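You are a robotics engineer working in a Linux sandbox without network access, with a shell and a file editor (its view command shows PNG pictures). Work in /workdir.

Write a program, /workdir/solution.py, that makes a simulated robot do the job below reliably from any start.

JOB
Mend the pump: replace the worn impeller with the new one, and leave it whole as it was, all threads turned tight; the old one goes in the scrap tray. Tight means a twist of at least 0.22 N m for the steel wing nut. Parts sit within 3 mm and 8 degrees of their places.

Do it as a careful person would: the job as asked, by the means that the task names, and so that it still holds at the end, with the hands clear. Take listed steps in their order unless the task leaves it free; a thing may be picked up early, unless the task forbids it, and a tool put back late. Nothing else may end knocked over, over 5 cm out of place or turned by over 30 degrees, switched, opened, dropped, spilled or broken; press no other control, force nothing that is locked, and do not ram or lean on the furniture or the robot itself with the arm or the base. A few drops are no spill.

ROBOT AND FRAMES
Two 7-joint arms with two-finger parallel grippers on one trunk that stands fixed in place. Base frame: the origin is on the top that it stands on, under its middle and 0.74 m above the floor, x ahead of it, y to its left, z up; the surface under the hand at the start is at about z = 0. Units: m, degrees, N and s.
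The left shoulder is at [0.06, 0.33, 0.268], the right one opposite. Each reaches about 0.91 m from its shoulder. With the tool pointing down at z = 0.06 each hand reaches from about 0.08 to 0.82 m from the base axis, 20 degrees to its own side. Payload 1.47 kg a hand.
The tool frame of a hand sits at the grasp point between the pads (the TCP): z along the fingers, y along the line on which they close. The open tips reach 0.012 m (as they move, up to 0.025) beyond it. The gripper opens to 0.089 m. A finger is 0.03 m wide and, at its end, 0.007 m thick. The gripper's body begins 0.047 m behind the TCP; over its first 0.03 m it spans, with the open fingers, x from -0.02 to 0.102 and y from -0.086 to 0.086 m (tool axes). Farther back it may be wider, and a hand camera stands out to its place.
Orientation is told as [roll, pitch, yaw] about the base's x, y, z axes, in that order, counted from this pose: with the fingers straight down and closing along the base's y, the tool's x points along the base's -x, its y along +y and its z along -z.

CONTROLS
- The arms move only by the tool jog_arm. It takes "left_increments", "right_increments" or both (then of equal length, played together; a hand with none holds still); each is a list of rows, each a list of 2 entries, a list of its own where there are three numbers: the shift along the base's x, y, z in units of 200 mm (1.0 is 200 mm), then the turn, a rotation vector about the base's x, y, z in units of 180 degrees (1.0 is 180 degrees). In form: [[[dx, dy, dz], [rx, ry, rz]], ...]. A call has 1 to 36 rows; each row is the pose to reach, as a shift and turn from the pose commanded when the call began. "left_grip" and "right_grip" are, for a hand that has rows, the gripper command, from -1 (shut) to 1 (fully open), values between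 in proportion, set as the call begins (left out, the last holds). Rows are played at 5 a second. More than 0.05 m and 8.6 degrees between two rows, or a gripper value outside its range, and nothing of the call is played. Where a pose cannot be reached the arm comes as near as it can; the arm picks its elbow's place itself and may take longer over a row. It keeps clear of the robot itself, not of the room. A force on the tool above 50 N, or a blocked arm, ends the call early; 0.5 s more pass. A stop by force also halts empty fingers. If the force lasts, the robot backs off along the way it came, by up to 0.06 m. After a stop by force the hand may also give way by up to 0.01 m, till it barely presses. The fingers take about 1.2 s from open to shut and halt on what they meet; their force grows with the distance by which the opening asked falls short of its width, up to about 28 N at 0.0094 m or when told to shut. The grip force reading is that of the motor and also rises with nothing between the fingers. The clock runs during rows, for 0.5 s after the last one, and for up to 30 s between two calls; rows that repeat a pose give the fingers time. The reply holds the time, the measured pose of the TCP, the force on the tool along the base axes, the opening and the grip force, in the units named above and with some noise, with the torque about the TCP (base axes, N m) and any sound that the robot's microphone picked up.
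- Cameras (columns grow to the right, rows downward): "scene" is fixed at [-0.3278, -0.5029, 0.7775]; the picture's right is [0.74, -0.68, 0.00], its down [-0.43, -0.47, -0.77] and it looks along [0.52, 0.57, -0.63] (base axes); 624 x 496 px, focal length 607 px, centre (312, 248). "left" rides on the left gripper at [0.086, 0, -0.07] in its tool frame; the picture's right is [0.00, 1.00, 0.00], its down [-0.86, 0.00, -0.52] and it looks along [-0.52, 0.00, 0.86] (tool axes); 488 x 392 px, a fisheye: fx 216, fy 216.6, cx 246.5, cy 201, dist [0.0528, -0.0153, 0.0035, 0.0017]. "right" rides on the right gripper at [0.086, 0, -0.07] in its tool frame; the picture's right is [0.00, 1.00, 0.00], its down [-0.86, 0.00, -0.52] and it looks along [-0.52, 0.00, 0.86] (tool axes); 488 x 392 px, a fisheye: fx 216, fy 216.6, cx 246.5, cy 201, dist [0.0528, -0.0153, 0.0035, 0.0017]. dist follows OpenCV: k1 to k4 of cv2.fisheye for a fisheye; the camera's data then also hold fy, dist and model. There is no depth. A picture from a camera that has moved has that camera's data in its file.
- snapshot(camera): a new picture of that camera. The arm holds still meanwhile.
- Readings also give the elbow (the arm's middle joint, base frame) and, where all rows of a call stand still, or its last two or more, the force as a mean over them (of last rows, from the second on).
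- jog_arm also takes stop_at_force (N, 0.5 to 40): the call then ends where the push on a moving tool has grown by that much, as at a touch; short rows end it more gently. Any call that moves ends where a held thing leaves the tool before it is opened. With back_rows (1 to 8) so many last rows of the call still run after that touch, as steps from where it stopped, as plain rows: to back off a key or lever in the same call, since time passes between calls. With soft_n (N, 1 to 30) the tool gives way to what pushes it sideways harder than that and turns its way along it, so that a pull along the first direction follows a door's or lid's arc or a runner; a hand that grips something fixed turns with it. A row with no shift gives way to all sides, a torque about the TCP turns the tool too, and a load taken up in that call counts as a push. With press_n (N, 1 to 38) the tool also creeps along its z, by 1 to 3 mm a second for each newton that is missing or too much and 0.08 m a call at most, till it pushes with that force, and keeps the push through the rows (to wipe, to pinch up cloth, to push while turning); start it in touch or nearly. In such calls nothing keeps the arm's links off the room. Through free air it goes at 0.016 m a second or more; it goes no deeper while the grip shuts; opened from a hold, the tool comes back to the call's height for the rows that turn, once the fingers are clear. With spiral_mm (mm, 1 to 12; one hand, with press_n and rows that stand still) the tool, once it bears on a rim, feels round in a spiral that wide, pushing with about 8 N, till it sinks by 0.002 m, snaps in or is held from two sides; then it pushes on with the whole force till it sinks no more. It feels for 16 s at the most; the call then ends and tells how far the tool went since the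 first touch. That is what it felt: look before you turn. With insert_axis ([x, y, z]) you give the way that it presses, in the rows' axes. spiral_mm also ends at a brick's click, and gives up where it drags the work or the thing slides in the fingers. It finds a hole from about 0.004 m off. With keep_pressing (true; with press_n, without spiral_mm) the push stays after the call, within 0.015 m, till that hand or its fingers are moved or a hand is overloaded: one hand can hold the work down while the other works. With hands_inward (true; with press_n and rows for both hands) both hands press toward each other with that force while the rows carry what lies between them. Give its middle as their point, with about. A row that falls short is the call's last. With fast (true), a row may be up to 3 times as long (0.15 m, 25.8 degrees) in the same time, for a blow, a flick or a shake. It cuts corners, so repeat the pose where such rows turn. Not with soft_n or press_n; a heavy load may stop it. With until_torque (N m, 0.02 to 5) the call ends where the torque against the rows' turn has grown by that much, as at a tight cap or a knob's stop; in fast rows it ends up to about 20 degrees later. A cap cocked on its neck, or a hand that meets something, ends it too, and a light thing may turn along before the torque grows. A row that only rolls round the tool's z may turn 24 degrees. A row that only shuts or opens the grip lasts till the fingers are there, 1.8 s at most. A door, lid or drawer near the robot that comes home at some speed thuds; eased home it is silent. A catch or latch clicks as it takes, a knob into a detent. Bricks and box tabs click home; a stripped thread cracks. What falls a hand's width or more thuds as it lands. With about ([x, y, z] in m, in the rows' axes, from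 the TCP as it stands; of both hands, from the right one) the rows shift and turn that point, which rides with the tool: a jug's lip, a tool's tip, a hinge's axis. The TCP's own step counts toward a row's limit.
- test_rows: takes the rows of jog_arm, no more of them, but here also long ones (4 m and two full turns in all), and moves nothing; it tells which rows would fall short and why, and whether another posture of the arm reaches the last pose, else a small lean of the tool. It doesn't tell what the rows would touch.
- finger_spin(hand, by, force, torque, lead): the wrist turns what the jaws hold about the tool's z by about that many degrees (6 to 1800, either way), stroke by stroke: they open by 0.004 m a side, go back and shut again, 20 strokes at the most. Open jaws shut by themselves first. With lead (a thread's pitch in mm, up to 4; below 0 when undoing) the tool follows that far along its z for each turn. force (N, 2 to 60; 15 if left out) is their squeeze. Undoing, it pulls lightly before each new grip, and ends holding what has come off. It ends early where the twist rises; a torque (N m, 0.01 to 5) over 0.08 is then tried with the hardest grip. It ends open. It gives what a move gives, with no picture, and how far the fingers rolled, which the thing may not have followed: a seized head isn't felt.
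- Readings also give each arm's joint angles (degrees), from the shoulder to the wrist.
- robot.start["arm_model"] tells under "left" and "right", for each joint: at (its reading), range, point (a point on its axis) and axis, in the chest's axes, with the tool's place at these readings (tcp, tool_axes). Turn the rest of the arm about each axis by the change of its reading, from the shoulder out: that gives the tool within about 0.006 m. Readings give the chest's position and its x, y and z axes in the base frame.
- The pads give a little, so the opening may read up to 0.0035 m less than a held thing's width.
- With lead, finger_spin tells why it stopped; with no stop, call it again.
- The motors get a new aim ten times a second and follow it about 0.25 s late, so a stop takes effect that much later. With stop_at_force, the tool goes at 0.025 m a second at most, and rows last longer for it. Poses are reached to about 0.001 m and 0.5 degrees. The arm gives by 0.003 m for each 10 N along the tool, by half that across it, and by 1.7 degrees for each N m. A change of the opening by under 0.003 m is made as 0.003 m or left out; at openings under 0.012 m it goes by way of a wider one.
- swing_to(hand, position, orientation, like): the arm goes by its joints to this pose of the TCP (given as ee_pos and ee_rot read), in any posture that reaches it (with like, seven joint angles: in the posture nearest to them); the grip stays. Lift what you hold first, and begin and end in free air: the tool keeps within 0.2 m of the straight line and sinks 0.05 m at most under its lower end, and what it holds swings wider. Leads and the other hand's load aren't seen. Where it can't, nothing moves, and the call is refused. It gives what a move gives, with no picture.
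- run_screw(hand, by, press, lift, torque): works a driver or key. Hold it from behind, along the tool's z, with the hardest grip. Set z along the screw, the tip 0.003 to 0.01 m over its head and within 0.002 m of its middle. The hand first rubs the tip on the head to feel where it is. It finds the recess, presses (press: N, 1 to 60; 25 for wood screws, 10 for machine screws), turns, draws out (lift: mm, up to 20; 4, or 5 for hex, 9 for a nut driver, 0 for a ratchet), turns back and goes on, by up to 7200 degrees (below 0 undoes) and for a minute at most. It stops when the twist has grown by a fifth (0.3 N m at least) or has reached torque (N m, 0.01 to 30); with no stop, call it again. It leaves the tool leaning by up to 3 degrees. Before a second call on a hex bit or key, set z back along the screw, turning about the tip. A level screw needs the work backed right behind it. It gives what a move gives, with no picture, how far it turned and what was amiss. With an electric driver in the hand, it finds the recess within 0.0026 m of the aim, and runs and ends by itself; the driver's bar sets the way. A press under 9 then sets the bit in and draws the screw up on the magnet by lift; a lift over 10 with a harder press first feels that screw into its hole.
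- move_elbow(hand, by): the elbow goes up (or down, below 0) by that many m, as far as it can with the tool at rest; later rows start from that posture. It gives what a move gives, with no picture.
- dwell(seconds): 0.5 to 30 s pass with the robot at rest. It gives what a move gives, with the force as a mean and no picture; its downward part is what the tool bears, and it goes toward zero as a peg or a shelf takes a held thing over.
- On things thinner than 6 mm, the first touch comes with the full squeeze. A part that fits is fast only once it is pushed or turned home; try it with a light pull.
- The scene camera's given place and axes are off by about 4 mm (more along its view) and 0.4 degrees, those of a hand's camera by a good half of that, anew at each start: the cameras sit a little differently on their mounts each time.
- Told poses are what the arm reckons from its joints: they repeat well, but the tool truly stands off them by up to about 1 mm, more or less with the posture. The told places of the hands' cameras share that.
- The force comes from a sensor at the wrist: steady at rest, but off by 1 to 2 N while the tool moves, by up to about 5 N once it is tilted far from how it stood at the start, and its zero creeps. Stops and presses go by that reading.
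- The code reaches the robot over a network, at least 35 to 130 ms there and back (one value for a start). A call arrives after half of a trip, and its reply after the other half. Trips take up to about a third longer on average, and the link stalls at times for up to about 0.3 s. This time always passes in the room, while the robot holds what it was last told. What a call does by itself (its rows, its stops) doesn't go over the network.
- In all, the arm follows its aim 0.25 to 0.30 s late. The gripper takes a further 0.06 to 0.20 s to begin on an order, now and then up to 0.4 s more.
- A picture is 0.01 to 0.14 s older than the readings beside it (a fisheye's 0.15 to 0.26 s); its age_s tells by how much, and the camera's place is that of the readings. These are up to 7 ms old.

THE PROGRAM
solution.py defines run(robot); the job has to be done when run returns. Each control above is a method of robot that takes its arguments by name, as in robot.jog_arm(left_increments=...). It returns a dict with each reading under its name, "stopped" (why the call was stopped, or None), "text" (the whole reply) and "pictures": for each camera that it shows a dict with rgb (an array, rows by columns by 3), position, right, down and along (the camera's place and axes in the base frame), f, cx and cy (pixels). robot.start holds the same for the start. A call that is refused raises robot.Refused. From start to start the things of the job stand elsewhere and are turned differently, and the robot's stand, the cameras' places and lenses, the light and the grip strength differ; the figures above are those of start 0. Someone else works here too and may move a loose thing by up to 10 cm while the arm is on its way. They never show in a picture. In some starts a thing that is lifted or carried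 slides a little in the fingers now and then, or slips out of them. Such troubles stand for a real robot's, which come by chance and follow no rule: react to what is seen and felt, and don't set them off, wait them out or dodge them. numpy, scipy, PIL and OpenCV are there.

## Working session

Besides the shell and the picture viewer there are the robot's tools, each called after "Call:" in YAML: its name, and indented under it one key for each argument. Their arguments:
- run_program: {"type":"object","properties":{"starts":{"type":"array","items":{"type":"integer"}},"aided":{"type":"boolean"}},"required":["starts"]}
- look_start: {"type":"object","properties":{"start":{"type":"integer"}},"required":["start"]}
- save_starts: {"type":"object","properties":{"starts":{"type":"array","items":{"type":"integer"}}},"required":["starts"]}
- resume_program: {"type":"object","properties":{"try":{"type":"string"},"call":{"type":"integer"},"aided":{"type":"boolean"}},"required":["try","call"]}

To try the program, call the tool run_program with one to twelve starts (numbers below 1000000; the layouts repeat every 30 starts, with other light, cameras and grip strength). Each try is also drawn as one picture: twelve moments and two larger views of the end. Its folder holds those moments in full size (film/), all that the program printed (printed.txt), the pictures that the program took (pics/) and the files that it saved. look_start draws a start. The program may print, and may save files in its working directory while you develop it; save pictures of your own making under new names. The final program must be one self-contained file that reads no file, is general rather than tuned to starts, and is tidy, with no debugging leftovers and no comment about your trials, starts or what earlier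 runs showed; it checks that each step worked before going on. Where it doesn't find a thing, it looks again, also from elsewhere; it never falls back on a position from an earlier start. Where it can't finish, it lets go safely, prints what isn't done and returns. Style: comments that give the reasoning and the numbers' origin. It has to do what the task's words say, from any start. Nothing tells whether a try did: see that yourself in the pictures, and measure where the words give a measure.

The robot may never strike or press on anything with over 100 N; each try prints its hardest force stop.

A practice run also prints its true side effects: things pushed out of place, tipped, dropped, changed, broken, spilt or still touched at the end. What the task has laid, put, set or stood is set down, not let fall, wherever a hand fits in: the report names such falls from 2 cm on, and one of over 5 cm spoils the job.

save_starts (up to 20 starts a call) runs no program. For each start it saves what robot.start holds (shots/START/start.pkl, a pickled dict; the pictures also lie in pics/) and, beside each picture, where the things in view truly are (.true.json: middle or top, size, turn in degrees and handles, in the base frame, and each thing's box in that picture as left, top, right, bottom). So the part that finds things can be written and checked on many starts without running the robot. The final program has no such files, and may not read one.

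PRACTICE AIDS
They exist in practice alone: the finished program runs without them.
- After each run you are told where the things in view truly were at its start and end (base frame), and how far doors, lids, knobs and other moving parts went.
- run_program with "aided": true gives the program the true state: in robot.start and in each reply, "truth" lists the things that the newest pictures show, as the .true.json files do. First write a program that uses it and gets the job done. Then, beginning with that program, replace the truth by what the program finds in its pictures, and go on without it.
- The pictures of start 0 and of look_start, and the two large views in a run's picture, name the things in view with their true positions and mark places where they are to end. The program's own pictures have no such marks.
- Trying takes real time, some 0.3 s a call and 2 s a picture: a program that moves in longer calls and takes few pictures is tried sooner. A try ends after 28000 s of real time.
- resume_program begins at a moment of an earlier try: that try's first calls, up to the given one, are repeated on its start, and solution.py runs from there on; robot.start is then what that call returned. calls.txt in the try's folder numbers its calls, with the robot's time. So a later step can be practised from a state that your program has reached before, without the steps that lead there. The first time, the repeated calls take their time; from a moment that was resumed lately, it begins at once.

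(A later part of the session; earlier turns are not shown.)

```bash
cd /workdir; cat src/c_view.py src/d_arm.py
```

```text
# ---------------------------------------------------------------------------------------- seeing

CELL = 0.005
GRID = square(np.array([0.3, -0.1]), 0.52, CELL)[32:-28]  # the table from the trunk to the wall
FOUND = 0.8  # an edge score: a part in its right place gives over 1, chance edges under 0.7


class View:
    """One picture of the hand's fisheye camera; mount corrects its told place and axes."""

    def __init__(self, picture, mount):
        self.picture = picture
        self.aim(mount)
        self.rgb = cv2.GaussianBlur(picture['rgb'].astype(np.float32), (0, 0), 0.7)
        # Each pixel's slope as a complex number, squared so that light-to-dark and dark-to-light
        # are alike, and scaled by the slopes nearby so that the lighting drops out. The 12 is about
        # what grain and wood grain give, and keeps them from counting as edges.
        dx, dy = (cv2.Scharr(self.rgb, -1, *order) / 32 for order in ((1, 0), (0, 1)))
        level = cv2.GaussianBlur((dx * dx + dy * dy).sum(2), (0, 0), 2.5) + 12
        self.slopes = ((dx + 1j * dy) ** 2).sum(2) / level
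        brown = self.brownness(point(GRID, 0))
        self.wood = np.median(brown[brown > 0.27])

    def aim(self, mount):
        told = np.array([self.picture[key] for key in ('right', 'down', 'along')], float)
        self.eye = np.array(self.picture['position']) + mount[:3] @ told
        self.axes = Rotation.from_rotvec(mount[3:]).as_matrix() @ told

    def pixels(self, points):
        """Column + 1j * row of each point; the lens ends at 1.1 rad from its axis."""
        lens, seen = self.picture, (points - self.eye) @ self.axes.T
        aside = np.hypot(seen[..., 0], seen[..., 1]) + 1e-12
        angle = np.arctan2(aside, seen[..., 2])
        bent = np.where(angle < 1.1, angle * np.polyval([*lens['dist'][::-1], 1], angle ** 2), 9)
        return (lens['cx'] + lens['f'] * bent / aside * seen[..., 0]
                + 1j * (lens['cy'] + lens['fy'] * bent / aside * seen[..., 1]))

    def step_at(self, place):
        """A search step that cannot jump over an edge there: most of a pixel."""
        return 0.8 * length(place - self.eye) / self.picture['f']

    @staticmethod
    def read(image, pixels):
        return cv2.remap(image, pixels.real.astype(np.float32), pixels.imag.astype(np.float32),
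                         cv2.INTER_CUBIC)

    # Colours are told by red = log(R / G) and yellow = log(G / B), which shade does not change.
    # Wood has about (0.3, 0.4), steel and plastic (0.1, 0.1), brass and the cap (0.3, over 0.8),
    # rust (0.5, 0.6) and the tray (0.9, 0.2). The limits lie midway between these.

    def tints(self, points):
        """Red and yellow at a table of points; NaN where it is too dark or out of sight."""
        rgb = self.read(self.rgb, self.pixels(points))
        level = np.log(np.where(rgb[..., 1:2] > 8, np.maximum(rgb, 0) + 4, np.nan))
        return level[..., 0] - level[..., 1], level[..., 1] - level[..., 2]

    def brownness(self, points):
        """NaN for colours that are no shade of brown or grey."""
        red, yellow = self.tints(points)
        return np.where((red < 0.7) & (yellow < red + 0.3), (red + yellow) / 2, np.nan)

    def paleness(self, points):
        """Reckoned from the wood in the same picture, so that a colour cast drops out."""
        return np.nan_to_num(self.wood - self.brownness(points), nan=1.0)

    def is_grey(self, points):
        return abs(self.paleness(points) - 0.3) < 0.2

    def is_rusty(self, points):
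        red, yellow = self.tints(points)
        return ((red + yellow) / 2 > self.wood + 0.06) & (abs(yellow - red - 0.05) < 0.3)

    def is_yellow(self, points):
        red, yellow = self.tints(points)
        return (yellow > red + 0.35) & (red > -0.1)

    def is_red(self, points):
        red, yellow = self.tints(points)
        return (red > 0.6) & (yellow < red - 0.3)

    def is_reddish(self, points):
        """Redder than most of these points: enough for a line that is blurred with its ground."""
        red, yellow = self.tints(points)
        return (red - yellow > np.nanmedian(red - yellow) + 0.25) & (red > 0.3)

    def shows_colour(self, part, feet):
        """Whether most of the part's lit face has its colour, for a table of places of its foot."""
        z, radius = part.shape.face
        face = [feet + offset for offset in point(radius * unit(np.arange(0, 360, 45)), z)]
        lit = sum(np.isfinite(self.tints(points)[0]) for points in face)
        return sum(part.colour(self, points) for points in face) > np.maximum(lit / 2, 2)

    def shows_gasket(self, xy):
        """Whether it is on the motor at xy. Under the housing, 3 mm of its near side still show."""
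        ways = unit(bearing(self.eye[:2] - xy) + np.arange(-60, 61, 3))
        band = xy + np.arange(0.047, 0.06, 0.001)[:, None, None] * ways
        return self.is_red(point(band, 0.1 + GASKET_THICKNESS)).any(0).mean() > 0.3

    def is_upright(self, nut):
        """For a nut in this pose: on its head it looks alike, but hides its far wing."""
        away = bearing(nut[:2] - self.eye[:2])
        poses = lattice((*nut[:3], away + wrap(nut[3] - away, 180)), (0, 0, 0, 2), (0, 0, 0, 3))
        return self.match(WING_TIP, poses).max() > 0.75 * FOUND

    def confirms(self, part, pose, score):
        return score > FOUND and self.shows_colour(part, pose[None, None, :3]).all()

    def match(self, edges, poses):
        """For each pose, how well the picture's edges lie on these and run the same way."""
        scores, poses = [], np.atleast_2d(poses)
        for some in np.array_split(poses, len(poses) // 2000 + 1):
            rows = placed(edges, some)
            pixels = self.pixels(rows[..., :3])
            way = self.pixels(rows[..., :3] + 0.0005 * rows[..., 3:]) - pixels + 1e-9
            seen = self.read(self.slopes.real, pixels) + 1j * self.read(self.slopes.imag, pixels)
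            scores.append(-(seen * way.conj() / way).real.mean(1))
        return np.concatenate(scores)

    def best(self, edges, poses):
        return poses[self.match(edges, poses).argmax()]

    def polish(self, edges, pose, steps):
        for share in (0.5, 0.2, 0.08):
            pose = self.best(edges, lattice(pose, share * steps, 2 * (steps > 0)))
        return pose, self.match(edges, pose)[0]

    def centre(self, shape, guess, span, depth=0.0):
        """The pose within span (and depth in height) of guess where the rims fit, and its score."""
        step = self.step_at(guess[:3])
        steps = step * np.array([1, 1, 2 * bool(depth), 0])
        counts = np.round(np.array([span, span, depth / 2, 0]) / step)
        return self.polish(shape.rims, self.best(shape.rims, lattice(guess, steps, counts)), steps)

    def fit(self, shape, guess, span):
        """The same with the yaw, where the shape has one."""
        pose, score = self.centre(shape, guess, span)
        if not shape.period:
            return pose, score
        step = self.step_at(guess[:3])
        steps = np.array([step, step, 0, np.degrees(step / shape.radius)])
        turns = lattice(pose, steps, (0, 0, 0, int(shape.period / 2 / steps[3]) + 1))
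        return self.polish(np.r_[shape.rims, shape.marks], self.best(shape.marks, turns), steps)

    def sightings(self, part, floor_at):
        """Poses in this view that look like the part, best first; floor_at is NaN where it can't lie."""
        below = self.eye[:2]
        places = square(below, 0.28, self.step_at(point(below, 0)))
        feet = point(places, floor_at(places))
        feet = feet[self.shows_colour(part, np.nan_to_num(feet)) & np.isfinite(feet[..., 2])]
        found = []
        if len(feet):
            poses = np.c_[feet, np.zeros(len(feet))]
            poses = poses[np.argsort(-self.match(part.shape.rims, poses))]
            while len(poses) and len(found) < 6:
                found.append(self.fit(part.shape, poses[0], 0.002))
                poses = poses[length(poses[:, :2] - poses[0, :2]) > part.shape.radius]
        return sorted(found, key=lambda pair: -pair[1])

    def toppled_nuts(self):
        """Poses of nuts on their sides. They show no round rim, but a grey patch of 2 to 8 sq cm."""
        places = square(self.eye[:2], 0.25, 0.002)
        labels, _ = ndimage.label(self.is_grey(point(places, 0.008)))
        areas = np.bincount(labels.ravel()) * 0.002 ** 2
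        steps = np.array([0.001, 0.001, 0, 6])
        for label in np.flatnonzero((areas > 2e-4) & (areas < 8e-4)):
            poses = lattice((*places[labels == label].mean(0), 0, 0), steps, (5, 5, 0, 30))
            pose, score = self.polish(TOPPLED_NUT, self.best(TOPPLED_NUT, poses), steps)
            if score > 1.2 * FOUND:
                yield pose

    def tray(self):
        """The middle of the red tray (0.125 by 0.115) if all of it shows, else None."""
        labels, count = ndimage.label(self.is_red(point(GRID, 0.02)))
        for label in range(1, count + 1):
            cells = GRID[labels == label].astype(np.float32)
            middle, sides, _ = cv2.minAreaRect(cells)
            if 0.103 < min(sides) and max(sides) < 0.14 and len(cells) * CELL ** 2 > 0.006:
                return np.array(middle)
        return None


def gap(mask):
    """Each cell's distance from the mask."""
    return ndimage.distance_transform_edt(~mask) * CELL


def sample(field, xy):
    cells = (xy.reshape(-1, 2) - GRID[0, 0]) / CELL
    return ndimage.map_coordinates(field, cells.T, order=1, mode='nearest').reshape(xy.shape[:-1])


class Table:
    """A plan of the table: each cell's distance from anything on it, and from tall things."""

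    def __init__(self, views, pump, low_things):
        # Things hide other cells in each view, so a cell is bare if two views show wood there, or
        # three nearly so (a sheen makes wood paler). Specks under 0.024 wide are noise.
        pale = np.sort([view.paleness(point(GRID, 0)) for view in views], 0)
        wood = (pale[1] < 0.08) | (pale[2] < 0.18)
        taken = gap(gap(ndimage.median_filter(~wood, 3)) > 0.012) > 0.012
        wall, self.pump = GRID[..., 0] > WALL, pump
        # A cream label passes for wood too, so whatever a red border encloses is filled in. Such
        # a thin line shows only from nearby.
        red = np.any([view.is_reddish(point(GRID, 0.015)) & (length(GRID - view.eye[:2]) < 0.42)
                      for view in views], 0)
        self.bare = gap(taken | wall | (gap(gap(red) > 0.035) > 0.035))
        # Whatever else is over 0.08 wide is taken to be tall. The arm avoids the robot by itself.
        taken &= (GRID[..., 0] > 0.13) & (length(GRID - pump) > 0.11)
        for xy, radius in low_things:
            self.mark(xy, 0.7 * radius)
            taken &= length(GRID - xy) > radius
        self.tall = gap(wall | taken & (gap(gap(~taken) > 0.04) < 0.065))

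    def mark(self, xy, radius):
        """Note that something has come to lie here."""
        self.bare = np.minimum(self.bare, length(GRID - xy) - radius)

    def hand_room(self, xy, yaw, lean):
        """The least gap from tall things and the pump to the hand's wrist, camera and body."""
        ahead, aside, tilt = unit(yaw), unit(yaw + 90), np.sin(np.radians(lean))
        discs = [(xy - 0.15 * tilt * ahead, 0.055), (xy - (CAMERA_OFFSET + 0.16 * tilt) * ahead, 0.025)]
        discs += [(xy - 0.07 * tilt * ahead + side * aside, 0.03) for side in (-0.055, 0, 0.055)]
        return np.min([np.minimum(sample(self.tall, centre), length(centre - self.pump) - 0.085) - radius
                       for centre, radius in discs], 0)

    def hides(self, xy, eye):
        """Whether a tall thing is in the line of sight, of which two thirds run lower than its top."""
        return sample(self.tall, np.linspace(xy, (xy + 2 * eye[:2]) / 3, 20)).min() <= 0

    def cruise(self, start, end):
        """The height to keep on this way; the hand is 0.105 wide of its TCP at most."""
        room = sample(self.tall, np.linspace(start, end, 30)).min()
        return OVER_PUMP if room > 0.115 else OVER_ALL


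# ---------------------------------------------------------------------------------------- moving

def attitude(yaw, lean):
    """The hand's turn from straight down; a lean takes the wrist toward the camera's side."""
    return Rotation.from_euler('yz', [-lean, yaw], degrees=True)


def easy_yaw(xy):
    """The yaw at which the last wrist joint is in the middle of its range."""
    return bearing(xy[:2] - SHOULDER[:2]) - 180


def backed_off(target, yaw, lean, rise):
    """So much higher than target, back along the fingers, and drawn in as far as the reach asks."""
    back = attitude(yaw, lean).apply(UP)
    place = target + rise * (back / back[2] if lean > 0 else UP)
    wrist = place + WRIST * back - SHOULDER
    excess = 1 - np.sqrt(REACH ** 2 - wrist[2] ** 2) / length(wrist[:2])
    return place - point(max(excess, 0) * wrist[:2], 0)


def increments(rows):
    """Rows of shift and turn in the units of jog_arm."""
    return [[(shift / 0.2).tolist(), (turn / 180).tolist()] for shift, turn in rows]


class Arm:
    """The right arm. Moves are reckoned from the measured pose, so errors do not add up."""

    def __init__(self, robot):
        self.robot = robot
        self.reply = robot.start
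        self.opening = FULL_OPENING
        self.load = None
        self.snapped = False
        self.blocked = []  # places, yaws and leans at which the hand has been held up

    @property
    def pos(self):
        return np.array(self.reply['right_ee_pos'])

    @property
    def yaw(self):
        """Not wrapped: the wrist joint tells which turn the hand is in."""
        rough = easy_yaw(self.pos) - self.reply['right_joint angles'][6]
        return rough + wrap(self.reply['right_ee_rot'][2] - rough)

    @property
    def lean(self):
        """Leans come in steps of 4 degrees, which keeps the reading's noise out."""
        return -4.0 * round(self.reply['right_ee_rot'][1] / 4)

    @property
    def width(self):
        return self.reply['right_grip_width']

    @property
    def push(self):
        return self.reply['right_wrist_force'][2]

    def row_to(self, target, yaw, lean):
        now = Rotation.from_euler('xyz', self.reply['right_ee_rot'], degrees=True)
        return target - self.pos, (attitude(yaw, lean) * now.inv()).as_rotvec(degrees=True)

    def jog(self, rows, **options):
        """Play the rows and see that the load is still held; true if the call was stopped."""
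        self.reply = self.robot.jog_arm(right_increments=increments(rows), **options)
        self.snapped |= 'snap' in self.reply['text']
        part = self.load
        if part and not part.fitted:
            part.xy = self.pos[:2] - part.aside * unit(self.yaw + 90)
        if part and ('left the tool' in self.reply['text'] or self.width < part.width - 0.005):
            self.load = None
            raise Trouble(f'the {part.name} slipped out of the fingers')
        return bool(self.reply['stopped'])

    def reaches(self, way, yaw, lean):
        """The first row goes half the way, so that a turn of over 180 is tried the right way round."""
        half = self.row_to((self.pos + way[0]) / 2, (self.yaw + yaw) / 2, lean)
        rows = increments([half] + [self.row_to(place, yaw, lean) for place in way])
        return 'every row is in reach' in self.robot.test_rows(right_increments=rows)['text']

    def held_up(self, goal):
        self.blocked.append((self.pos[:2], self.yaw, self.lean))
        return Trouble(f'the hand did not get to {goal}')

    def move(self, target, yaw=None, lean=None, **options):
        """Go straight, in rows under the limits of 0.05 m and 8.6 degrees and calls under 180."""
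        start = np.r_[self.pos, self.yaw, self.lean]
        end = np.r_[target, start[3] if yaw is None else yaw, self.lean if lean is None else lean]
        steps = int(max(length((end - start)[:3]) / 0.04, length((end - start)[3:]) / 7.5)) + 1
        for leg in np.array_split(np.linspace(start, end, steps + 1)[1:], (steps + 19) // 20):
            stopped = self.jog([self.row_to(pose[:3], *pose[3:]) for pose in leg], **options)
            if stopped or length(self.pos - leg[-1, :3]) > 0.012:
                raise self.held_up(np.round(leg[-1, :3], 3))

    def raise_elbow(self):
        """After work near the trunk the elbow stays out sideways, low enough to sweep the table."""
        aside = (self.reply['right_elbow'] - SHOULDER)[:2] @ unit(easy_yaw(self.pos) + 90)
        if abs(aside) > 0.12 and length((self.pos - SHOULDER)[:2]) > 0.2:
            self.reply = self.robot.move_elbow(hand='right', by=0.3)

    def back_off(self, rise):
        self.move(backed_off(self.pos, self.yaw, self.lean, rise))

    def settle(self, target, yaw=None, within=0.0004):
        """Take out the millimetre that a move leaves; in part steps, as the joints stick a little."""
        for _ in range(3):
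            shift, turn = self.row_to(target, self.yaw if yaw is None else yaw, self.lean)
            if length(shift[:2]) < within and abs(shift[2]) < 2 * within and length(turn) < 0.4:
                return
            self.jog([(0.7 * shift, 0.7 * turn)])

    def feel(self, shift, force, step):
        """Move till the push has grown by force; true at a touch."""
        steps = min(int(length(shift) / step) + 1, 36)
        rows = [(shift * (i + 1) / steps, np.zeros(3)) for i in range(steps)]
        return self.jog(rows, stop_at_force=force)

    def feel_to(self, z, force, step):
        return self.feel(UP * (z - self.pos[2]), force, step)

    def nudge(self, rise):
        """The second row stands still, so the force is read as a mean."""
        self.jog([(UP * rise, np.zeros(3))] * 2)

    def spiral(self):
        self.jog([STILL] * 2, press_n=8, spiral_mm=3, insert_axis=[0, 0, -1])

    def roll(self, degrees, rise=0.0, step=23.0, **options):
        """Turn about the vertical; rows that only roll may be 24 degrees long, others 8.6."""
        steps = min(int(abs(degrees) / (min(step, 8) if self.lean else step)) + 1, 36)
        shares = np.arange(1, steps + 1) / steps
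        return self.jog([(UP * rise * share, UP * degrees * share) for share in shares], **options)

    def open(self, opening):
        self.load, self.opening = None, opening
        if abs(self.width - opening) > 0.003:
            self.jog([STILL], right_grip=2 * opening / FULL_OPENING - 1)

    def grip(self, part):
        self.jog([STILL], right_grip=-1)
        if abs(self.width - part.width) > 0.003:
            raise Trouble(f'the fingers shut to {self.width} m, not on the {part.name}')
        self.load = part

    def picture(self):
        """A picture is up to 0.26 s older than its pose, so the arm rests first."""
        self.reply = self.robot.dwell(seconds=0.5)
        return self.robot.snapshot(camera='right')['pictures']['right']
```

```bash
cd /workdir; cat src/e_job.py
```

```text
# ---------------------------------------------------------------------------------------- the job

class Job:
    def __init__(self, robot):
        self.robot, self.arm = robot, Arm(robot)
        self.mount = np.zeros(6)
        self.table = self.tray = self.pump = None
        self.studs = 0.0  # the first stud's bearing from the pump's axis
        grey, yellow = View.is_grey, View.is_yellow
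        self.nuts = [Part(f'{nth} wing nut', NUT, grey, STRAINER_TOP, STUD_TOP, 0.0285, 0.0145, 0.042, k)
                     for k, nth in enumerate(('first', 'second', 'third'))]
        self.strainer = Part('strainer', STRAINER, grey, 0.139, 0.151, 0.057, 0.030, 0.05)
        self.ring = Part('wear ring', RING, yellow, 0.148, 0.155, 0.028, 0.0564, 0.072)
        self.housing = Part('housing', HOUSING, grey, 0.100, STUD_TOP, 0.065, 0.0496, 0.066)
        self.cap = Part('impeller cap', CAP, yellow, 0.139, 0.147, 0.0275, 0.0178, 0.032)
        self.worn = Part('worn impeller', IMPELLER, View.is_rusty, 0.112, 0.147, 0.04, 0.0212, 0.036)
        self.new = Part('new impeller', IMPELLER, grey, 0.112, 0.147, 0.04, 0.0212, 0.036, fitted=False)
        # The gasket is wider than the jaws open, so it is taken by its wall.
        self.gasket = Part('gasket', GASKET, View.is_red, 0.1, STUD_TOP, 0.026, 0.0115, 0.028,
                           aside=0.05, flat=True)
        self.motor = Part('motor', MOTOR, grey, 0.0)
        self.covers = [self.strainer, self.ring, self.housing, self.cap]
        self.stack = self.covers + [self.worn, self.new, self.motor]
        self.todo = []

    # -- what is where

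    def top(self):
        return next(part for part in self.stack if part.fitted)

    def home(self, part):
        """The place of the part's foot on the pump."""
        xy = self.pump + STUD_CIRCLE * unit(self.studs + 120 * part.stud) if part.is_nut else self.pump
        return point(xy, part.seat + PITCH * part.turns)

    def neighbours(self, *parts):
        """The other parts that lie about."""
        names = [part.name for part in parts]
        return [other for other in self.nuts + self.stack if not other.fitted and other.name not in names]

    def floor(self, part, xy):
        """The height at which the part would lie loose at these places; NaN where it cannot."""
        z = np.where(length(xy - self.tray) < 0.055, TRAY_FLOOR, 0.0)
        z = np.where(sample(self.table.tall, xy) > 0, z, np.nan)
        on_pump = STRAINER_TOP if part.is_nut and self.strainer.fitted else np.nan
        z = np.where(length(xy - self.pump) < STRAINER.radius, on_pump, z)
        z = np.where(length(xy - self.pump) < 0.025, np.nan, z)  # the strainer's boss
        for other in self.neighbours(part) + [nut for nut in self.nuts if nut.fitted]:
            z = np.where(length(xy - other.xy) < 0.7 * other.shape.radius, np.nan, z)
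        if part is self.housing:
            z = np.where(length(xy - self.strainer.xy) < 0.025, PLATE, z)
            z = z - GASKET_THICKNESS * self.gasket.fitted
        return z

    # -- getting about

    def travel(self, target, yaw, lean):
        """Up, over and down; the last stretch slowly where the hand has little room."""
        arm, options = self.arm, {}
        top = arm.load.held_at if arm.load else FINGER_TIP
        top += self.table.cruise(arm.pos[:2], target[:2]) if self.table else OVER_ALL
        if length(arm.pos[:2] - target[:2]) > 0.02 or abs(yaw - arm.yaw) > 20:
            if arm.pos[2] < top - 0.003:
                arm.back_off(top - arm.pos[2])
            arm.raise_elbow()
            above = backed_off(target, yaw, lean, max(top - target[2], 0))
            if max(arm.pos[0], above[0]) > OFF_WALL[0] + 0.01:
                arm.move(np.minimum(arm.pos, OFF_WALL))
                arm.move(np.minimum(above, OFF_WALL), yaw, lean)
            if target[2] < top - 0.003:
                arm.move(above, yaw, lean)
                arm.raise_elbow()
        if target[2] < min(arm.pos[2], OVER_PUMP) and self.table.hand_room(target[:2], yaw, lean) < 0:
            options['stop_at_force'] = 6
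        arm.move(target, yaw, lean, **options)

    def look(self, target, yaw, lean=0.0):
        self.travel(backed_off(target, yaw, lean, 0), yaw, lean)
        return View(self.arm.picture(), self.mount)

    def look_round(self, near=None):
        """New views for as long as they are asked for: first from over a place, then from afar."""
        poses = [(place, yaw + turn) for turn in (0, 40) for place, yaw in LOOKOUTS]
        if near is not None:
            near = np.minimum(near, OFF_WALL[:2])
            z = self.table.cruise(near, near) + 0.04
            poses = [(point(near, z), easy_yaw(near) + turn) for turn in (0, 70, -70)] + poses
        for place, yaw in poses:
            if self.arm.reaches([backed_off(place, yaw, 0, rise) for rise in (0.33 - place[2], 0)], yaw, 0):
                yield self.look(place, yaw)

    def hand_pose(self, part, pose):
        """A yaw and lean that give the hand room to hold the part in this pose; None if out of reach."""
        xy, turn_home = pose[:2], self.turn_home(part, pose[3])
        wanted = (easy_yaw(xy) if part.hand_yaw is None else part.hand_yaw) - turn_home / 2
        if part.is_nut:
            # The wings have to lie between the pads, which bring them into line from 35 degrees off.
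            wanted = easy_yaw(xy) + wrap(pose[3] - easy_yaw(xy), 180)
            yaws = [wanted + turn + half for turn in (0, -15, 15, -35, 35) for half in (0, -180, 180)
                    if abs(wanted + half - easy_yaw(xy)) < MOST_TWIST - 15]
        else:
            yaws = [wanted + turn for turn in sorted(range(-140, 141, 20), key=abs)
                    if abs(wanted + turn + turn_home - easy_yaw(self.pump)) < MOST_TWIST]
        options = [(yaw, lean) for lean in (0, 12, 20, 28) for yaw in yaws
                   if lean >= part.lean and abs(yaw - easy_yaw(xy)) < MOST_TWIST]

        wants = {option: self.want_of_room(part, pose, *option) for option in options}
        for yaw, lean in sorted((option for option in wants if wants[option] < np.inf), key=wants.get):
            target = part.grip(pose[:3], yaw)
            way = [backed_off(target, yaw, lean, rise) for rise in (OVER_PUMP, 0.1)]
            # The 0.015 to spare are for the elbow, which may come there by another way.
            if self.arm.reaches(way + [target - 0.015 * UP], yaw, lean):
                return yaw, lean
        return None

    def want_of_room(self, part, pose, yaw, lean):
        """The sum of what is missing round a hand that holds the part in this pose."""
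        tcp = part.grip(pose[:3], yaw)[:2]
        room = self.table.hand_room(tcp, yaw, lean) if pose[2] < STRAINER_TOP else 0.0
        if room < -0.02:  # which is all that the plan of the table has to spare
            return np.inf
        low = tcp + np.outer([-1, 1], (part.opening / 2 + 0.004) * unit(yaw + 90))
        if lean:  # which brings the camera down as low as the parts that lie about
            low = np.r_[low, tcp - np.outer([0.09, 0.115], unit(yaw))]
        gaps = [length(low - other.xy).min() - other.shape.radius for other in self.neighbours(part)]
        if part.hold < 0.03:
            gaps.append(max(sample(self.table.bare, low).min(), 0))
        want = -np.minimum(np.r_[np.subtract(gaps, 0.012), room], 0).sum()
        if lean and part.shape is not IMPELLER:  # which then has to be taken afresh
            want += 0.015 + lean / 2000
        return want + 0.04 * sum(length(xy - tcp) < 0.06 and abs(wrap(its_yaw - yaw)) < 30 and lean <= its_lean
                                 for xy, its_yaw, its_lean in self.arm.blocked)

    # -- finding things

    def calibrate(self, xy):
        """Find how the camera really sits from five views of the strainer; None if it isn't there.

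        As the hand turns about its own axis, a camera that is off sees the strainer wander, and the
        two heights tell a shift of the camera from a tilt.
        """
        views, seen = [], []
        for z, turn in ((0.33, 90), (0.27, 90), (0.27, 0), (0.27, -90), (0.33, -90)):
            view = self.look(point(xy, z), easy_yaw(xy) + turn)
            pose, score = view.centre(STRAINER, np.r_[xy, self.strainer.seat, 0], 0.018, depth=0.014)
            if not view.confirms(self.strainer, pose, score):
                return None
            views.append(view)
            seen.append(view.axes @ (pose[:3] - view.eye))

        def misfit(unknown):
            """In units of the likely error: the mount's as described, 0.3 mm across the line of sight."""
            errors = [unknown[2:5] / 0.0025, unknown[5:] / 0.004]
            for view, place in zip(views, seen):
                view.aim(unknown[2:])
                error = view.axes @ (point(unknown[:2], self.strainer.seat) - view.eye) - place
                errors.append((error - 0.7 * place * (error @ place) / (place @ place)) / 0.0003)
            return np.concatenate(errors)

        solved = least_squares(misfit, np.r_[xy, self.mount], x_scale=0.001).x
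        self.pump, self.mount = solved[:2], solved[2:]
        return views

    def survey(self):
        """Find the pump, the tray and the new impeller, and make a plan of the table."""
        views = [self.look(*lookout) for lookout in LOOKOUTS]

        def find(name, seen_in):
            for view in chain(views[::-1], self.look_round()):
                view.aim(self.mount)
                found = seen_in(view)
                if found is not None:
                    return found
            raise Trouble(f'the {name} is not to be seen')

        def best_place(part, height, least, view):
            found = view.sightings(part, lambda xy: height)
            return found[0][0][:2] if found and found[0][1] > least else None

        def pump_in(view):
            # The camera's mount isn't known yet, which about halves the score.
            xy = best_place(self.strainer, self.strainer.seat, FOUND / 2, view)
            return None if xy is None else self.calibrate(xy)

        close = find('pump', pump_in)
        for view in views + close:
            view.aim(self.mount)
        self.find_studs(close[2], self.pump)
        for part in self.nuts + self.stack:
            part.xy = self.home(part)[:2]
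        self.tray = find('scrap tray', View.tray)
        # The leaflets show impellers too, so more than the usual score is asked for.
        self.new.xy = find(self.new.name, partial(best_place, self.new, 0.0, 1.25 * FOUND))
        self.table = Table(views + close[::2], self.pump, [(self.tray, 0.1), (self.new.xy, 0.055)])

    def find_studs(self, view, xy):
        """Set the pump's place, near xy, and its bearing by its studs or their nuts and a wide rim."""
        edges = []
        for nut in self.nuts:
            centre = STUD_CIRCLE * unit(self.studs + 120 * nut.stud)
            edges.append(placed(NUT.rims, (*centre, self.home(nut)[2], 0))[0] if nut.fitted
                         else stud(centre, xy + centre - view.eye[:2]))
        edges, step = np.vstack(edges), view.step_at(point(xy, STUD_TOP))
        turns = lattice((*xy, 0, 0), (0, 0, 0, 0.25), (0, 0, 0, 240))
        pose, steps = view.best(edges, turns), np.array([step, step, 0, 0.7])
        widest = self.strainer if self.strainer.fitted else self.motor
        edges = np.r_[edges, placed(widest.shape.rims, (0, 0, widest.seat, 0))[0]]
        pose, _ = view.polish(edges, view.best(edges, lattice(pose, steps, (5, 5, 0, 6))), steps)
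        self.pump, self.studs = pose[:2], self.studs + pose[3]

    def sits_on_pump(self, part, yaw=None, lean=0.0):
        """Look for the part in its place on the pump, from up to three sides, and note how it sits."""
        easy = easy_yaw(self.home(part))
        sides = ((easy if yaw is None else yaw, lean, 0.008), (easy + 60, 0, 0.02), (easy - 60, 0, 0.11))
        home = self.home(part)
        self.arm.open(part.opening)
        for yaw, lean, span in sides:
            view = self.look(point(home[:2], 0.26), yaw, lean)
            # The studs hide the holes that tell the yaw of the strainer and the housing.
            fit = view.centre if part in (self.strainer, self.housing) else view.fit
            pose, score = fit(part.shape, np.r_[home, 0], 0.006 if part.is_nut else span)
            if view.confirms(part, pose, score):
                part.xy, part.foot, part.yaw = pose[:2], pose[2], pose[3]
                if not part.is_nut:
                    self.find_studs(view, part.xy)
                if not self.strainer.fitted and part is not self.strainer:
                    self.gasket.fitted = view.shows_gasket(self.pump)
                if part is self.strainer:
                    part.yaw = self.studs
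                elif part is self.housing:
                    thirds = lattice((*pose[:3], self.studs), (0, 0, 0, 120), (0, 0, 0, 1))
                    part.yaw = view.best(OUTLET, thirds)[3]
                if part.home_yaw is None:
                    part.home_yaw = part.yaw - self.studs
                return True
        return False

    def find_on_pump(self, part, yaw=None, lean=0.0):
        if not self.sits_on_pump(part, yaw, lean):
            raise Trouble(f'the {part.name} is not to be seen on the pump')

    def places_to_try(self, part):
        """Where a loose part was last, and then whatever looks like it, there and farther off."""
        last = np.r_[part.xy, self.floor(part, part.xy), part.yaw]
        if np.isfinite(last[2]):
            yield last
        for view in self.look_round(part.xy):
            for pose, score in view.sightings(part, partial(self.floor, part)):
                # Print on a box or the robot's screws can pass for a small part from afar.
                cluttered = pose[2] == 0 and sample(self.table.bare, pose[:2]) <= 0
                least = FOUND * (1.5 if cluttered and part.shape.radius < 0.02 else 1)
                if score > least and not self.table.hides(pose[:2], view.eye):
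                    yield pose
            for pose in view.toppled_nuts() if part.is_nut else ():
                in_view = self.floor(part, pose[:2]) <= TRAY_FLOOR and not self.table.hides(pose[:2], view.eye)
                if in_view and self.stand_up(part, pose[:2]):
                    yield np.r_[part.xy, 0, part.yaw]

    def find_loose(self, part):
        """Find a part that lies about, and end just over it with the hand turned to take it."""
        self.arm.open(part.opening)
        for guess in self.places_to_try(part):
            for _ in range(3):
                hand = self.hand_pose(part, guess)
                if not hand:
                    break
                # From this height the whole part shows between the fingers.
                rise = 0.05 + part.shape.radius
                view = self.look(backed_off(part.grip(guess[:3], hand[0]), *hand, rise), *hand)
                found, score = view.fit(part.shape, guess, 0.02)
< truncated lines 271-421 >
...p), self.gasket.seat + FINGER_TIP + 0.001
        arm.open(0.0)
        for way in self.studs + np.array([60, 180, 300]):
            # The studs let it lie up to 0.007 off; the finger, 0.007 thick, ends 0.0008 past its rim.
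            start, end = point(self.pump + np.outer([0.072, 0.0622], unit(way)), z)
            self.travel(start + UP * 0.02, easy + wrap(way + 90 - easy, 180), 0.0)
            arm.feel(start - arm.pos, 4, step=0.004)
            arm.feel(end - arm.pos, 3, step=0.002)
            arm.move(start)
        arm.back_off(0.08)

    # -- the wing nuts

    def turn(self, nut, degrees, step=23.0, torque=1.0, **options):
        """Turn the held nut, following its thread; true if it resisted with that torque."""
        arm, before = self.arm, self.arm.yaw
        resisted = arm.roll(degrees, PITCH * degrees / 360, step, until_torque=torque, **options)
        nut.turns += (arm.yaw - before) / 360
        # Under load the wings lag some 9 degrees behind the pads.
        nut.foot, nut.yaw = self.home(nut)[2], arm.yaw - 9 * np.sign(degrees) * resisted
        return resisted

    def stroke(self, nut, sense, most=360, step=23.0, torque=1.0):
        """Take the nut afresh and turn it as far as the wrist goes with ease; sense 1 undoes it."""
        arm, middle = self.arm, easy_yaw(nut.xy)
        start = middle - 35 * sense
        start += wrap(nut.yaw - start, 180)
        target = point(nut.xy, nut.foot + nut.hold)
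        if length(arm.pos - target) > 0.01:
            self.grasp(nut, start)
        else:
            arm.open(nut.opening)
            arm.roll(start - arm.yaw)
            arm.settle(target, within=0.0008)
            arm.grip(nut)
        return self.turn(nut, sense * min(most, abs(middle + 90 * sense - start)), step, torque)

    def tip_over(self, nut):
        """Lay a nut that stands on its head on its side, by a push of 0.01 against its body."""
        arm, start = self.arm, point(nut.xy, nut.foot + FINGER_TIP + 0.01)
        if not arm.feel(start - arm.pos, 5, step=0.005):
            arm.feel(point((0.01 + (nut.opening - nut.width) / 2) * unit(arm.yaw + 90), 0), 4, step=0.005)

    def place_to_lie_back(self, turn):
        """A spot and a yaw for standing a nut up: where a large part is to lie, the table is free."""
        options = [(part.spot - shift * unit(yaw), yaw) for shift in (0.04, 0.0)
                   for part in (self.housing, self.strainer)
                   for yaw in easy_yaw(part.spot) + np.array([45, -45, 70, -70, 95, -95])]

        def room(option):
            """For the hand as it brings the nut, and for the 0.3 that it is long when it lies back."""
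            spot, yaw = option
            return min(0.01, self.table.hand_room(spot, yaw + turn, 0),
                       *self.table.hand_room(spot + np.outer([0, 0.1, 0.2, 0.25], unit(yaw)), yaw, 0))

        for spot, yaw in sorted(options, key=room, reverse=True):
            way = point([spot, spot], [0.08, 0.03])
            if room((spot, yaw)) > -0.01 and self.arm.reaches(way, yaw, LYING_BACK):
                return spot, yaw
        raise Trouble('the hand has no room to stand a nut up')

    def stand_up(self, nut, near):
        """Set a nut that has fallen on its side back on its foot; false if none lies there.

        It is carried to a free spot, and taken again there by its wing tips, with its foot 0.007 out
        of the fingers. Then the hand lies back and sets it down on the edge of its foot.
        """
        arm, easy = self.arm, easy_yaw(near)
        view = self.look(point(near + CAMERA_OFFSET * unit(easy), 0.31), easy)
        pose = next((pose for pose in view.toppled_nuts() if length(pose[:2] - near) < 0.02), None)
        if pose is None:
            return False
        by_tips = replace(nut, hold=0.026, width=0.034, opening=0.048, flat=True, lean=0.0)
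        by_ends = replace(by_tips, width=0.02, opening=0.034)
        grips = [(lying, easy + wrap(pose[3] + turn - easy), turn)
                 for lying, turn in ((by_tips, 0), (by_tips, 180), (by_ends, 90), (by_ends, 270))]
        wants = [self.want_of_room(lying, pose, yaw, 0) + (abs(yaw - easy) > MOST_TWIST)
                 for lying, yaw, _ in grips]
        if min(wants) >= 1:
            return False
        lying, first_yaw, turn = grips[np.argmin(wants)]
        spot, yaw = self.place_to_lie_back(turn)
        lying.xy, lying.foot, lying.spot = pose[:2], self.floor(nut, pose[:2]), spot
        lying.hand_yaw = easy_yaw(spot) + wrap(yaw + turn - easy_yaw(spot))
        self.grasp(lying, first_yaw)
        self.set_down(lying, spot)
        nut.xy = by_tips.xy = spot - 0.012 * unit(yaw)
        by_tips.foot, by_tips.spot = 0.0, spot
        self.grasp(by_tips, yaw)
        arm.back_off(0.05)
        arm.move(arm.pos, yaw, LYING_BACK, stop_at_force=8)
        arm.feel_to(0.04, 4, step=0.005)
        arm.feel_to(0.025, 2.5, step=0.002)
        self.let_go(by_tips)
        arm.move(arm.pos, yaw, 0.0)
        nut.yaw = yaw + 90
        return True

    def is_fast(self):
        """Try the held nut with a light pull."""
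        z = self.arm.pos[2]
        fast = self.arm.feel(UP * 0.003, 3, step=0.0015)
        if fast:
            self.arm.nudge(z - self.arm.pos[2])
        return fast

    def unscrew(self, nut):
        self.find_on_pump(nut)
        while nut.turns < THREAD_TURNS + 3:
            if self.stroke(nut, 1):
                raise Trouble(f'the {nut.name} will not turn')
            if nut.turns > THREAD_TURNS - 1.5 and not self.is_fast():
                nut.turns = THREAD_TURNS
                return
        raise Trouble(f'the {nut.name} does not come off')

    def screw_on(self, nut):
        """Start the thread with a light push, and run the nut down to a turn above its seat."""
        arm, wound_back = self.arm, self.arm.yaw
        for second_try in (False, True):
            nut.turns = THREAD_TURNS
            arm.feel_to(self.home(nut)[2] + nut.hold - 0.004, 4, step=0.003)
            if second_try:
                arm.spiral()
            # A free nut takes next to no torque; 0.15 N m means that it is cocked.
            cocked = self.turn(nut, -220, torque=0.15, press_n=4)
            arm.nudge(0.002)  # takes the push off again
            if not cocked and self.is_fast():
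                nut.fitted = True
                while nut.turns > 1.05 and not self.stroke(nut, -1, 360 * (nut.turns - 1), torque=0.15):
                    pass
                return True
            self.turn(nut, wound_back - arm.yaw)
        return False

    # -- the steps

    def lay_aside(self, part):
        self.plan_spots([other for other in self.nuts + self.covers if other.fitted or other is part])
        self.pick_up(part)
        self.set_down(part, part.spot)
        self.find_loose(part)

    def is_scrapped(self, part):
        self.find_tray()
        self.find_loose(part)
        return length(part.xy - self.tray) < 0.035

    def pick_up_for(self, part, xy):
        """Take the part in a way in which it can be set down at this place."""
        hand = self.hand_pose(part, np.r_[xy, np.nan_to_num(self.floor(part, xy)), 0])
        if not hand:
            raise Trouble(f'the place for the {part.name} is out of reach')
        part.hand_yaw, part.lean = hand
        self.pick_up(part)

    def scrap(self, part):
        if not part.fitted and self.is_scrapped(part):
            return
        self.pick_up_for(part, self.tray)
        self.find_tray()
        self.set_down(part, self.tray)
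        if not self.is_scrapped(part):
            raise Trouble(f'the {part.name} does not lie in the tray')

    def put_on(self, part):
        arm, loose = self.arm, not part.fitted
        if loose and part is self.housing and self.gasket.fitted:
            self.centre_gasket()
        self.pick_up(part)
        if part.lean and part.shape is not IMPELLER:
            self.take_afresh(part)
        if loose:
            part.spot, part.hand_yaw = part.xy, arm.yaw
        xy, turn = self.home(part)[:2], self.turn_home(part, part.yaw)
        yaw, rest = arm.yaw + turn, part.seat
        if part.is_nut:
            # The wrist is wound back, so that the first stroke is a long one.
            yaw = easy_yaw(xy) + 110
        elif part is self.gasket:
            # The fingers go down between two studs, till the inner one meets the spigot.
            yaw, rest = easy_yaw(xy) + wrap(self.studs - 30 - easy_yaw(xy), 120), SPIGOT_TOP
        above = part.grip(point(xy, part.clear + 0.008), yaw)
        self.travel(above, yaw, part.lean)
        arm.settle(above, yaw)
        part.yaw += turn
        arm.snapped = False
        if part.is_nut:
            seated = self.screw_on(part)
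        else:
            seated = self.sink(part, rest) and (part is not self.cap or self.click_home())
        if not seated:
            raise Trouble(f'the {part.name} does not go on')
        part.fitted = True
        self.let_go(part)
        if part is self.gasket:
            self.centre_gasket()
        self.find_on_pump(part)
        if abs(self.turn_home(part, part.yaw)) > 8:
            raise Trouble(f'the {part.name} sits turned')

    def stack_on_strainer(self, part):
        self.find_loose(self.strainer)
        self.pick_up_for(part, self.strainer.xy)
        self.set_down(part, self.strainer.xy)
        self.find_loose(part)

    def see_to_gasket(self, _):
        """If it has dropped from under the housing, the pump is opened once more to lay it in.

        It most likely lies in the housing's spot, and the table has no room for a second one.
        """
        gasket, housing = self.gasket, self.housing
        if not gasket.fitted:
            gasket.xy = housing.spot
            self.find_loose(gasket)
            self.table.mark(gasket.xy, GASKET.radius)
            self.todo[1:1] = [('take off the housing', self.stack_on_strainer, housing),
                              *self.taking_off([self.cap, self.new]),
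                              *self.putting_on([gasket, self.new, self.cap, housing])]

    def tighten(self, nut, torque, step):
        """Short rows end the turn gently, as the stop comes 0.25 s late."""
        self.find_on_pump(nut)
        for _ in range(10):
            if self.stroke(nut, -1, 36 * step - 1, step, torque):
                self.let_go(nut)
                return
        raise Trouble(f'the {nut.name} does not get tight')

    def taking_off(self, parts):
        return [(f'take off the {part.name}', self.lay_aside, part) for part in parts]

    def putting_on(self, parts):
        return [(f'put on the {part.name}', self.put_on, part) for part in parts]

    def steps(self):
        """The job as a list of what to do, the step that does it, and the part that it is done to."""
        yield 'find the pump, the tray and the new impeller', lambda _: self.survey(), None
        yield from self.taking_off(self.nuts + self.covers)
        yield 'put the worn impeller in the tray', self.scrap, self.worn
        yield 'see that the shaft is bare', lambda _: self.find_on_pump(self.motor), None
        yield from self.putting_on([self.new, self.cap, self.housing])
        yield 'have the gasket under the housing', self.see_to_gasket, None
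        yield from self.putting_on([self.ring, self.strainer] + self.nuts)
        # In rounds, so that the gasket is drawn down evenly. Each nut eases the others, so the last
        # round is made twice.
        for torque, step in ((0.1, 8), (0.25, 5), (TIGHT, 4), (TIGHT, 4)):
            tighten = partial(self.tighten, torque=torque, step=step)
            for nut in self.nuts:
                yield f'tighten the {nut.name} to {torque} N m', tighten, nut
        yield 'see that the worn impeller is still in the tray', self.scrap, self.worn

    # -- when something goes wrong

    def free_hand(self):
        """Lay down what the hand holds, unless it is fast on the pump, and come clear."""
        arm, part = self.arm, self.arm.load
        if part is None:
            arm.open(arm.opening)
            arm.back_off(max(OVER_PUMP + FINGER_TIP - arm.pos[2], 0))
        elif part.is_nut and self.is_fast():
            self.let_go(part)
        else:
            if length(part.xy - self.pump) < 0.08:
                self.lift_off(part)
            if part.spot is None:
                self.plan_spots([part])
            self.set_down(part, part.spot)

    def take_stock(self, part):
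        """See whether the part is on the pump after all, and where the pump is now."""
        part.fitted = length(part.xy - self.pump) < 0.12 and self.sits_on_pump(part)
        if part.is_nut or not part.fitted:
            self.find_on_pump(self.top())

    def make_room(self, part):
        """A large part may have been moved up to a small one, where the fingers would tip it."""
        for other in (self.strainer, self.housing):
            if part.shape.radius < 0.04 and not other.fitted and length(other.xy - part.xy) < 0.22:
                self.find_loose(other)
                if length(other.xy - part.xy) < other.shape.radius + part.shape.radius + 0.015:
                    self.lay_aside(other)

    def persist(self, step, part):
        """Try a step till it works; true if it did."""
        for attempt in range(TRIES):
            try:
                if attempt:
                    self.free_hand()
                    if part:
                        self.take_stock(part)
                    if part and not part.fitted:
                        self.make_room(part)
                step(part)
                return True
            except (Trouble, self.robot.Refused) as trouble:
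                print(f'Trouble: {trouble}')
        return False

    def withdraw(self):
        """Leave the hand empty and clear; a load that can't be put away is set down where it is."""
        arm, failures = self.arm, (Trouble, self.robot.Refused)
        with suppress(*failures):
            self.free_hand()
        with suppress(*failures):
            if arm.load:
                arm.feel_to(arm.load.held_at - 0.005, 3, step=0.004)
                self.let_go(arm.load)
        with suppress(*failures):
            self.travel(*LOOKOUTS[0], 0.0)

    def clear_left_arm(self):
        """The left hand waits out to its own side, at its height, clear of the right one's work."""
        shift = np.array([0.3, 0.5, 0.38]) - self.robot.start['left_ee_pos']
        steps = int(length(shift) / 0.04) + 1
        rows = [(shift * (i + 1) / steps, np.zeros(3)) for i in range(steps)]
        self.robot.jog_arm(left_increments=increments(rows))

    def mend(self):
        self.clear_left_arm()
        self.todo = list(self.steps())
        while self.todo and self.persist(*self.todo[0][1:]):
            self.todo.pop(0)
        self.withdraw()
        left = '; '.join(step[0] for step in self.todo)
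        print(f'Not done: {left}.' if left else 'The pump is mended.')
```

```bash
cd /workdir; cat src/f_run.py; cat dev/build.sh; cat dev/rs.py
```

```text
def run(robot):
    Job(robot).mend()
cd /workdir; cat src/[a-e]_*.py > dev/prog.py
if [ "$1" = final ]; then cat src/[a-f]_*.py > solution.py; else cat src/[a-e]_*.py dev/harness.py dev/wrap.py > solution.py; fi
python -m py_compile solution.py && wc -l solution.py
"""python rs.py run start idx first last [python statements]"""
import sys,pickle,glob,base64,zlib
run,s,idx,first,last=sys.argv[1:6]; extra=sys.argv[6] if len(sys.argv)>6 else 'pass'
S=pickle.load(open(f'/workdir/runs/{int(run):03d}_start{s}/states.pkl','rb')); S=S[max(k for k in S if k<=int(idx))]
src=''.join(open(f).read() for f in sorted(glob.glob('/workdir/src/[a-e]_*.py')))
open('/workdir/dev/prog.py','w').write(src)
src+=open('/workdir/dev/harness.py').read()+open('/workdir/dev/wrap.py').read()
src+=f'''
import base64, zlib
STATE = pickle.loads(zlib.decompress(base64.b64decode({base64.b64encode(zlib.compress(pickle.dumps(S)))!r})))
def experiment(J, L):
    load_state(J, STATE)
    J.todo = list(J.steps()); names = [s[0] for s in J.todo]
    J.todo = J.todo[names.index({first!r}):names.index({last!r}) + 1]
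    {extra}
    while J.todo and J.persist(*J.todo[0][1:]): J.todo.pop(0)
    print('left', len(J.todo))
'''
open('/workdir/solution.py','w').write(src); compile(src,'s','exec'); print('ok',len(src))
```

```bash
cd /workdir; sed -n 265,425p src/e_job.py
```

```text
                if not hand:
                    break
                # From this height the whole part shows between the fingers.
                rise = 0.05 + part.shape.radius
                view = self.look(backed_off(part.grip(guess[:3], hand[0]), *hand, rise), *hand)
                found, score = view.fit(part.shape, guess, 0.02)
                if part.is_nut:
                    score -= 0.2  # what the curved sides of a toppled one add to chance
                if not view.confirms(part, found, score) or np.isnan(self.floor(part, found[:2])):
                    break
                turned = part.shape.period and abs(wrap(found[3] - guess[3], part.shape.period)) > 25
                if length(found[:2] - guess[:2]) < 0.01 and not turned:
                    part.xy, part.foot, part.yaw = found[:2], found[2], found[3]
                    if part.is_nut and not view.is_upright(found):
                        self.tip_over(part)
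                        raise Trouble(f'the {part.name} stood on its head')
                    return
                guess = found
        raise Trouble(f'the {part.name} is not to be found')

    def turn_home(self, part, yaw):
        """The least turn that brings a part from this yaw to how it sat on the pump."""
        if part.is_nut or part is self.worn or not part.shape.period:
            return 0.0
        home_yaw = (self.worn if part is self.new else part).home_yaw
        return wrap(self.studs + home_yaw - yaw, part.shape.period)

    def find_tray(self):
        above = self.look(point(self.tray, 0.28), self.worn.hand_yaw, self.worn.lean)
        for view in chain([above], self.look_round(self.tray)):
            found = view.tray()
            if found is not None:
                self.tray = found
                return
        raise Trouble('the scrap tray is not to be seen')

    def plan_spots(self, parts):
        """Choose where each of these parts is to lie, the largest first, and the hand's yaw for it."""
        def room_for(part):
            return max(part.shape.radius, part.opening / 2 + 0.02)

        taken = [(other.xy, other) for other in self.neighbours(*parts)]
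        # From 0.24 to 0.62 out from its shoulder, the arm still gets at a part that is moved by 0.1.
        cells = GRID[::2, ::2].reshape(-1, 2)
        cells = cells[(cells[:, 0] > 0.21) & (abs(length(cells - SHOULDER[:2]) - 0.43) < 0.19)]
        stretch = np.maximum(length(cells - SHOULDER[:2]) - 0.56, 0)
        middle = np.array([(easy_yaw(cell) + easy_yaw(self.pump)) / 2 for cell in cells])
        for part in sorted(parts, key=lambda part: -part.shape.radius):
            spare = sample(self.table.bare, cells) - room_for(part)
            for xy, other in taken:
                apart = max(room_for(part) + other.shape.radius, room_for(other) + part.shape.radius)
                spare = np.minimum(spare, length(cells - xy) - apart)
            options = []
            for turn in (0, -30, 30, -60, 60):
                margin = np.minimum(spare, self.table.hand_room(cells, middle + turn, 0))
                # A margin of 0.008 comes first, then one of 0.02, then a short way. At 0.26 from
                # the pump the hand can still take a part that someone moves 0.1 toward it.
                cost = (abs(length(cells - self.pump) - 0.26) + 0.0003 * abs(turn) + 2 * stretch
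                        - 8 * np.minimum(margin, 0.02) - 100 * np.minimum(margin - 0.008, 0))
                best = cost.argmin()
                options.append((cost[best], margin[best], cells[best], middle[best] + turn))
            _, margin, part.spot, part.hand_yaw = min(options, key=lambda option: option[0])
            if margin < -0.005:
                raise Trouble(f'there is no room to lay the {part.name} down')
            taken.append((part.spot, part))

    # -- handling parts

    def grasp(self, part, yaw):
        part.lean = self.arm.lean
        arm, target = self.arm, part.grip(point(part.xy, part.foot), yaw)
        arm.open(part.opening)
        self.travel(backed_off(target, yaw, arm.lean, 0.045), yaw, arm.lean)
        if arm.feel(target - arm.pos, 5, step=0.005) or length(target - arm.pos) > 0.005:
            raise arm.held_up(f'the {part.name}')
        arm.settle(target, yaw)
        if part.flat:
            arm.feel_to(target[2] - 0.007, 2.5, step=0.0015)
        arm.grip(part)

    def let_go(self, part):
        self.arm.open(part.opening)
        self.arm.back_off(0.045)

    def lift_off(self, part):
        """Draw the held part off its studs or shaft. The cap pops off, which can stop the first pull."""
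        z = part.clear + part.held_at + 0.008
        if self.arm.pos[2] < z and all(self.arm.feel_to(z, 20, step=0.005) for _ in range(2)):
            self.let_go(part)
            raise Trouble(f'the {part.name} sticks')
        part.fitted = False
        if part is self.housing:
            self.gasket.fitted = False

    def pick_up(self, part):
        if not part.fitted:
            self.find_loose(part)
            self.grasp(part, self.arm.yaw + (self.wings_off(part) if part.is_nut else 0))
        elif part.is_nut:
            self.unscrew(part)
            self.lift_off(part)
        else:
            self.find_on_pump(part, part.hand_yaw, part.lean)
            self.grasp(part, self.arm.yaw)
            self.lift_off(part)

    def take_afresh(self, part):
        """A part that was fetched from a tight corner with a lean is laid down and taken upright."""
        self.plan_spots([part])
        hand = self.hand_pose(part, np.r_[part.spot, 0, part.hand_yaw])
        if hand:
            part.hand_yaw = hand[0]
        self.set_down(part, part.spot)
        part.lean = 0.0
        self.pick_up(part)

    def wings_off(self, nut):
        """The turn from the hand to the nut's wings, unless the hand stands off them for room."""
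        off = wrap(nut.yaw - self.arm.yaw, 180)
        return off * (self.table.hand_room(nut.xy, self.arm.yaw + off, self.arm.lean) >= 0)

    def set_down(self, part, xy):
        """Lower the part till it bears, and only then let go."""
        floor = np.nan_to_num(self.floor(part, xy))
        arm, z, before = self.arm, floor + part.held_at, self.arm.yaw
        self.travel(part.grip(point(xy, floor + 0.065), part.hand_yaw), part.hand_yaw, part.lean)
        if arm.feel_to(z + 0.012, 4, step=0.006) and arm.pos[2] > z + 0.016:
            self.table.mark(xy, 0.03)
            part.spot = None
            raise Trouble(f'something lies where the {part.name} was to go')
        arm.feel_to(z - 0.005, 2.5, step=0.002)
        part.foot, part.yaw = floor, part.yaw + arm.yaw - before
        self.let_go(part)

    def sink(self, part, rest):
        """Lower the held part till its foot is at rest; where it bears on a rim, feel for the hole."""
        arm, z = self.arm, rest + part.held_at
        for tries_left in (2, 1, 0):
            arm.feel_to(z - 0.004, 4, step=0.003)
            if arm.pos[2] < z + 0.0025:
                return True
            if tries_left:
                arm.spiral()
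        return False

    def click_home(self):
        """Push the cap on, 3 N more at a time. It takes about 11 N; at 21 it slides in the fingers."""
        arm, idle, depth = self.arm, self.arm.push, 0.0
        while not arm.snapped and arm.push < idle + 17 and depth < 0.01:
            arm.nudge(-0.001)
            depth += 0.001
        arm.nudge(max(depth - 0.001, 0))
        return arm.snapped

    def centre_gasket(self):
        """Push it from between each two studs with shut fingers, so that it drops round the spigot."""
        arm, easy, z = self.arm, easy_yaw(self.pump), self.gasket.seat + FINGER_TIP + 0.001
        arm.open(0.0)
        for way in self.studs + np.array([60, 180, 300]):
            # The studs let it lie up to 0.007 off; the finger, 0.007 thick, ends 0.0008 past its rim.
            start, end = point(self.pump + np.outer([0.072, 0.0622], unit(way)), z)
```

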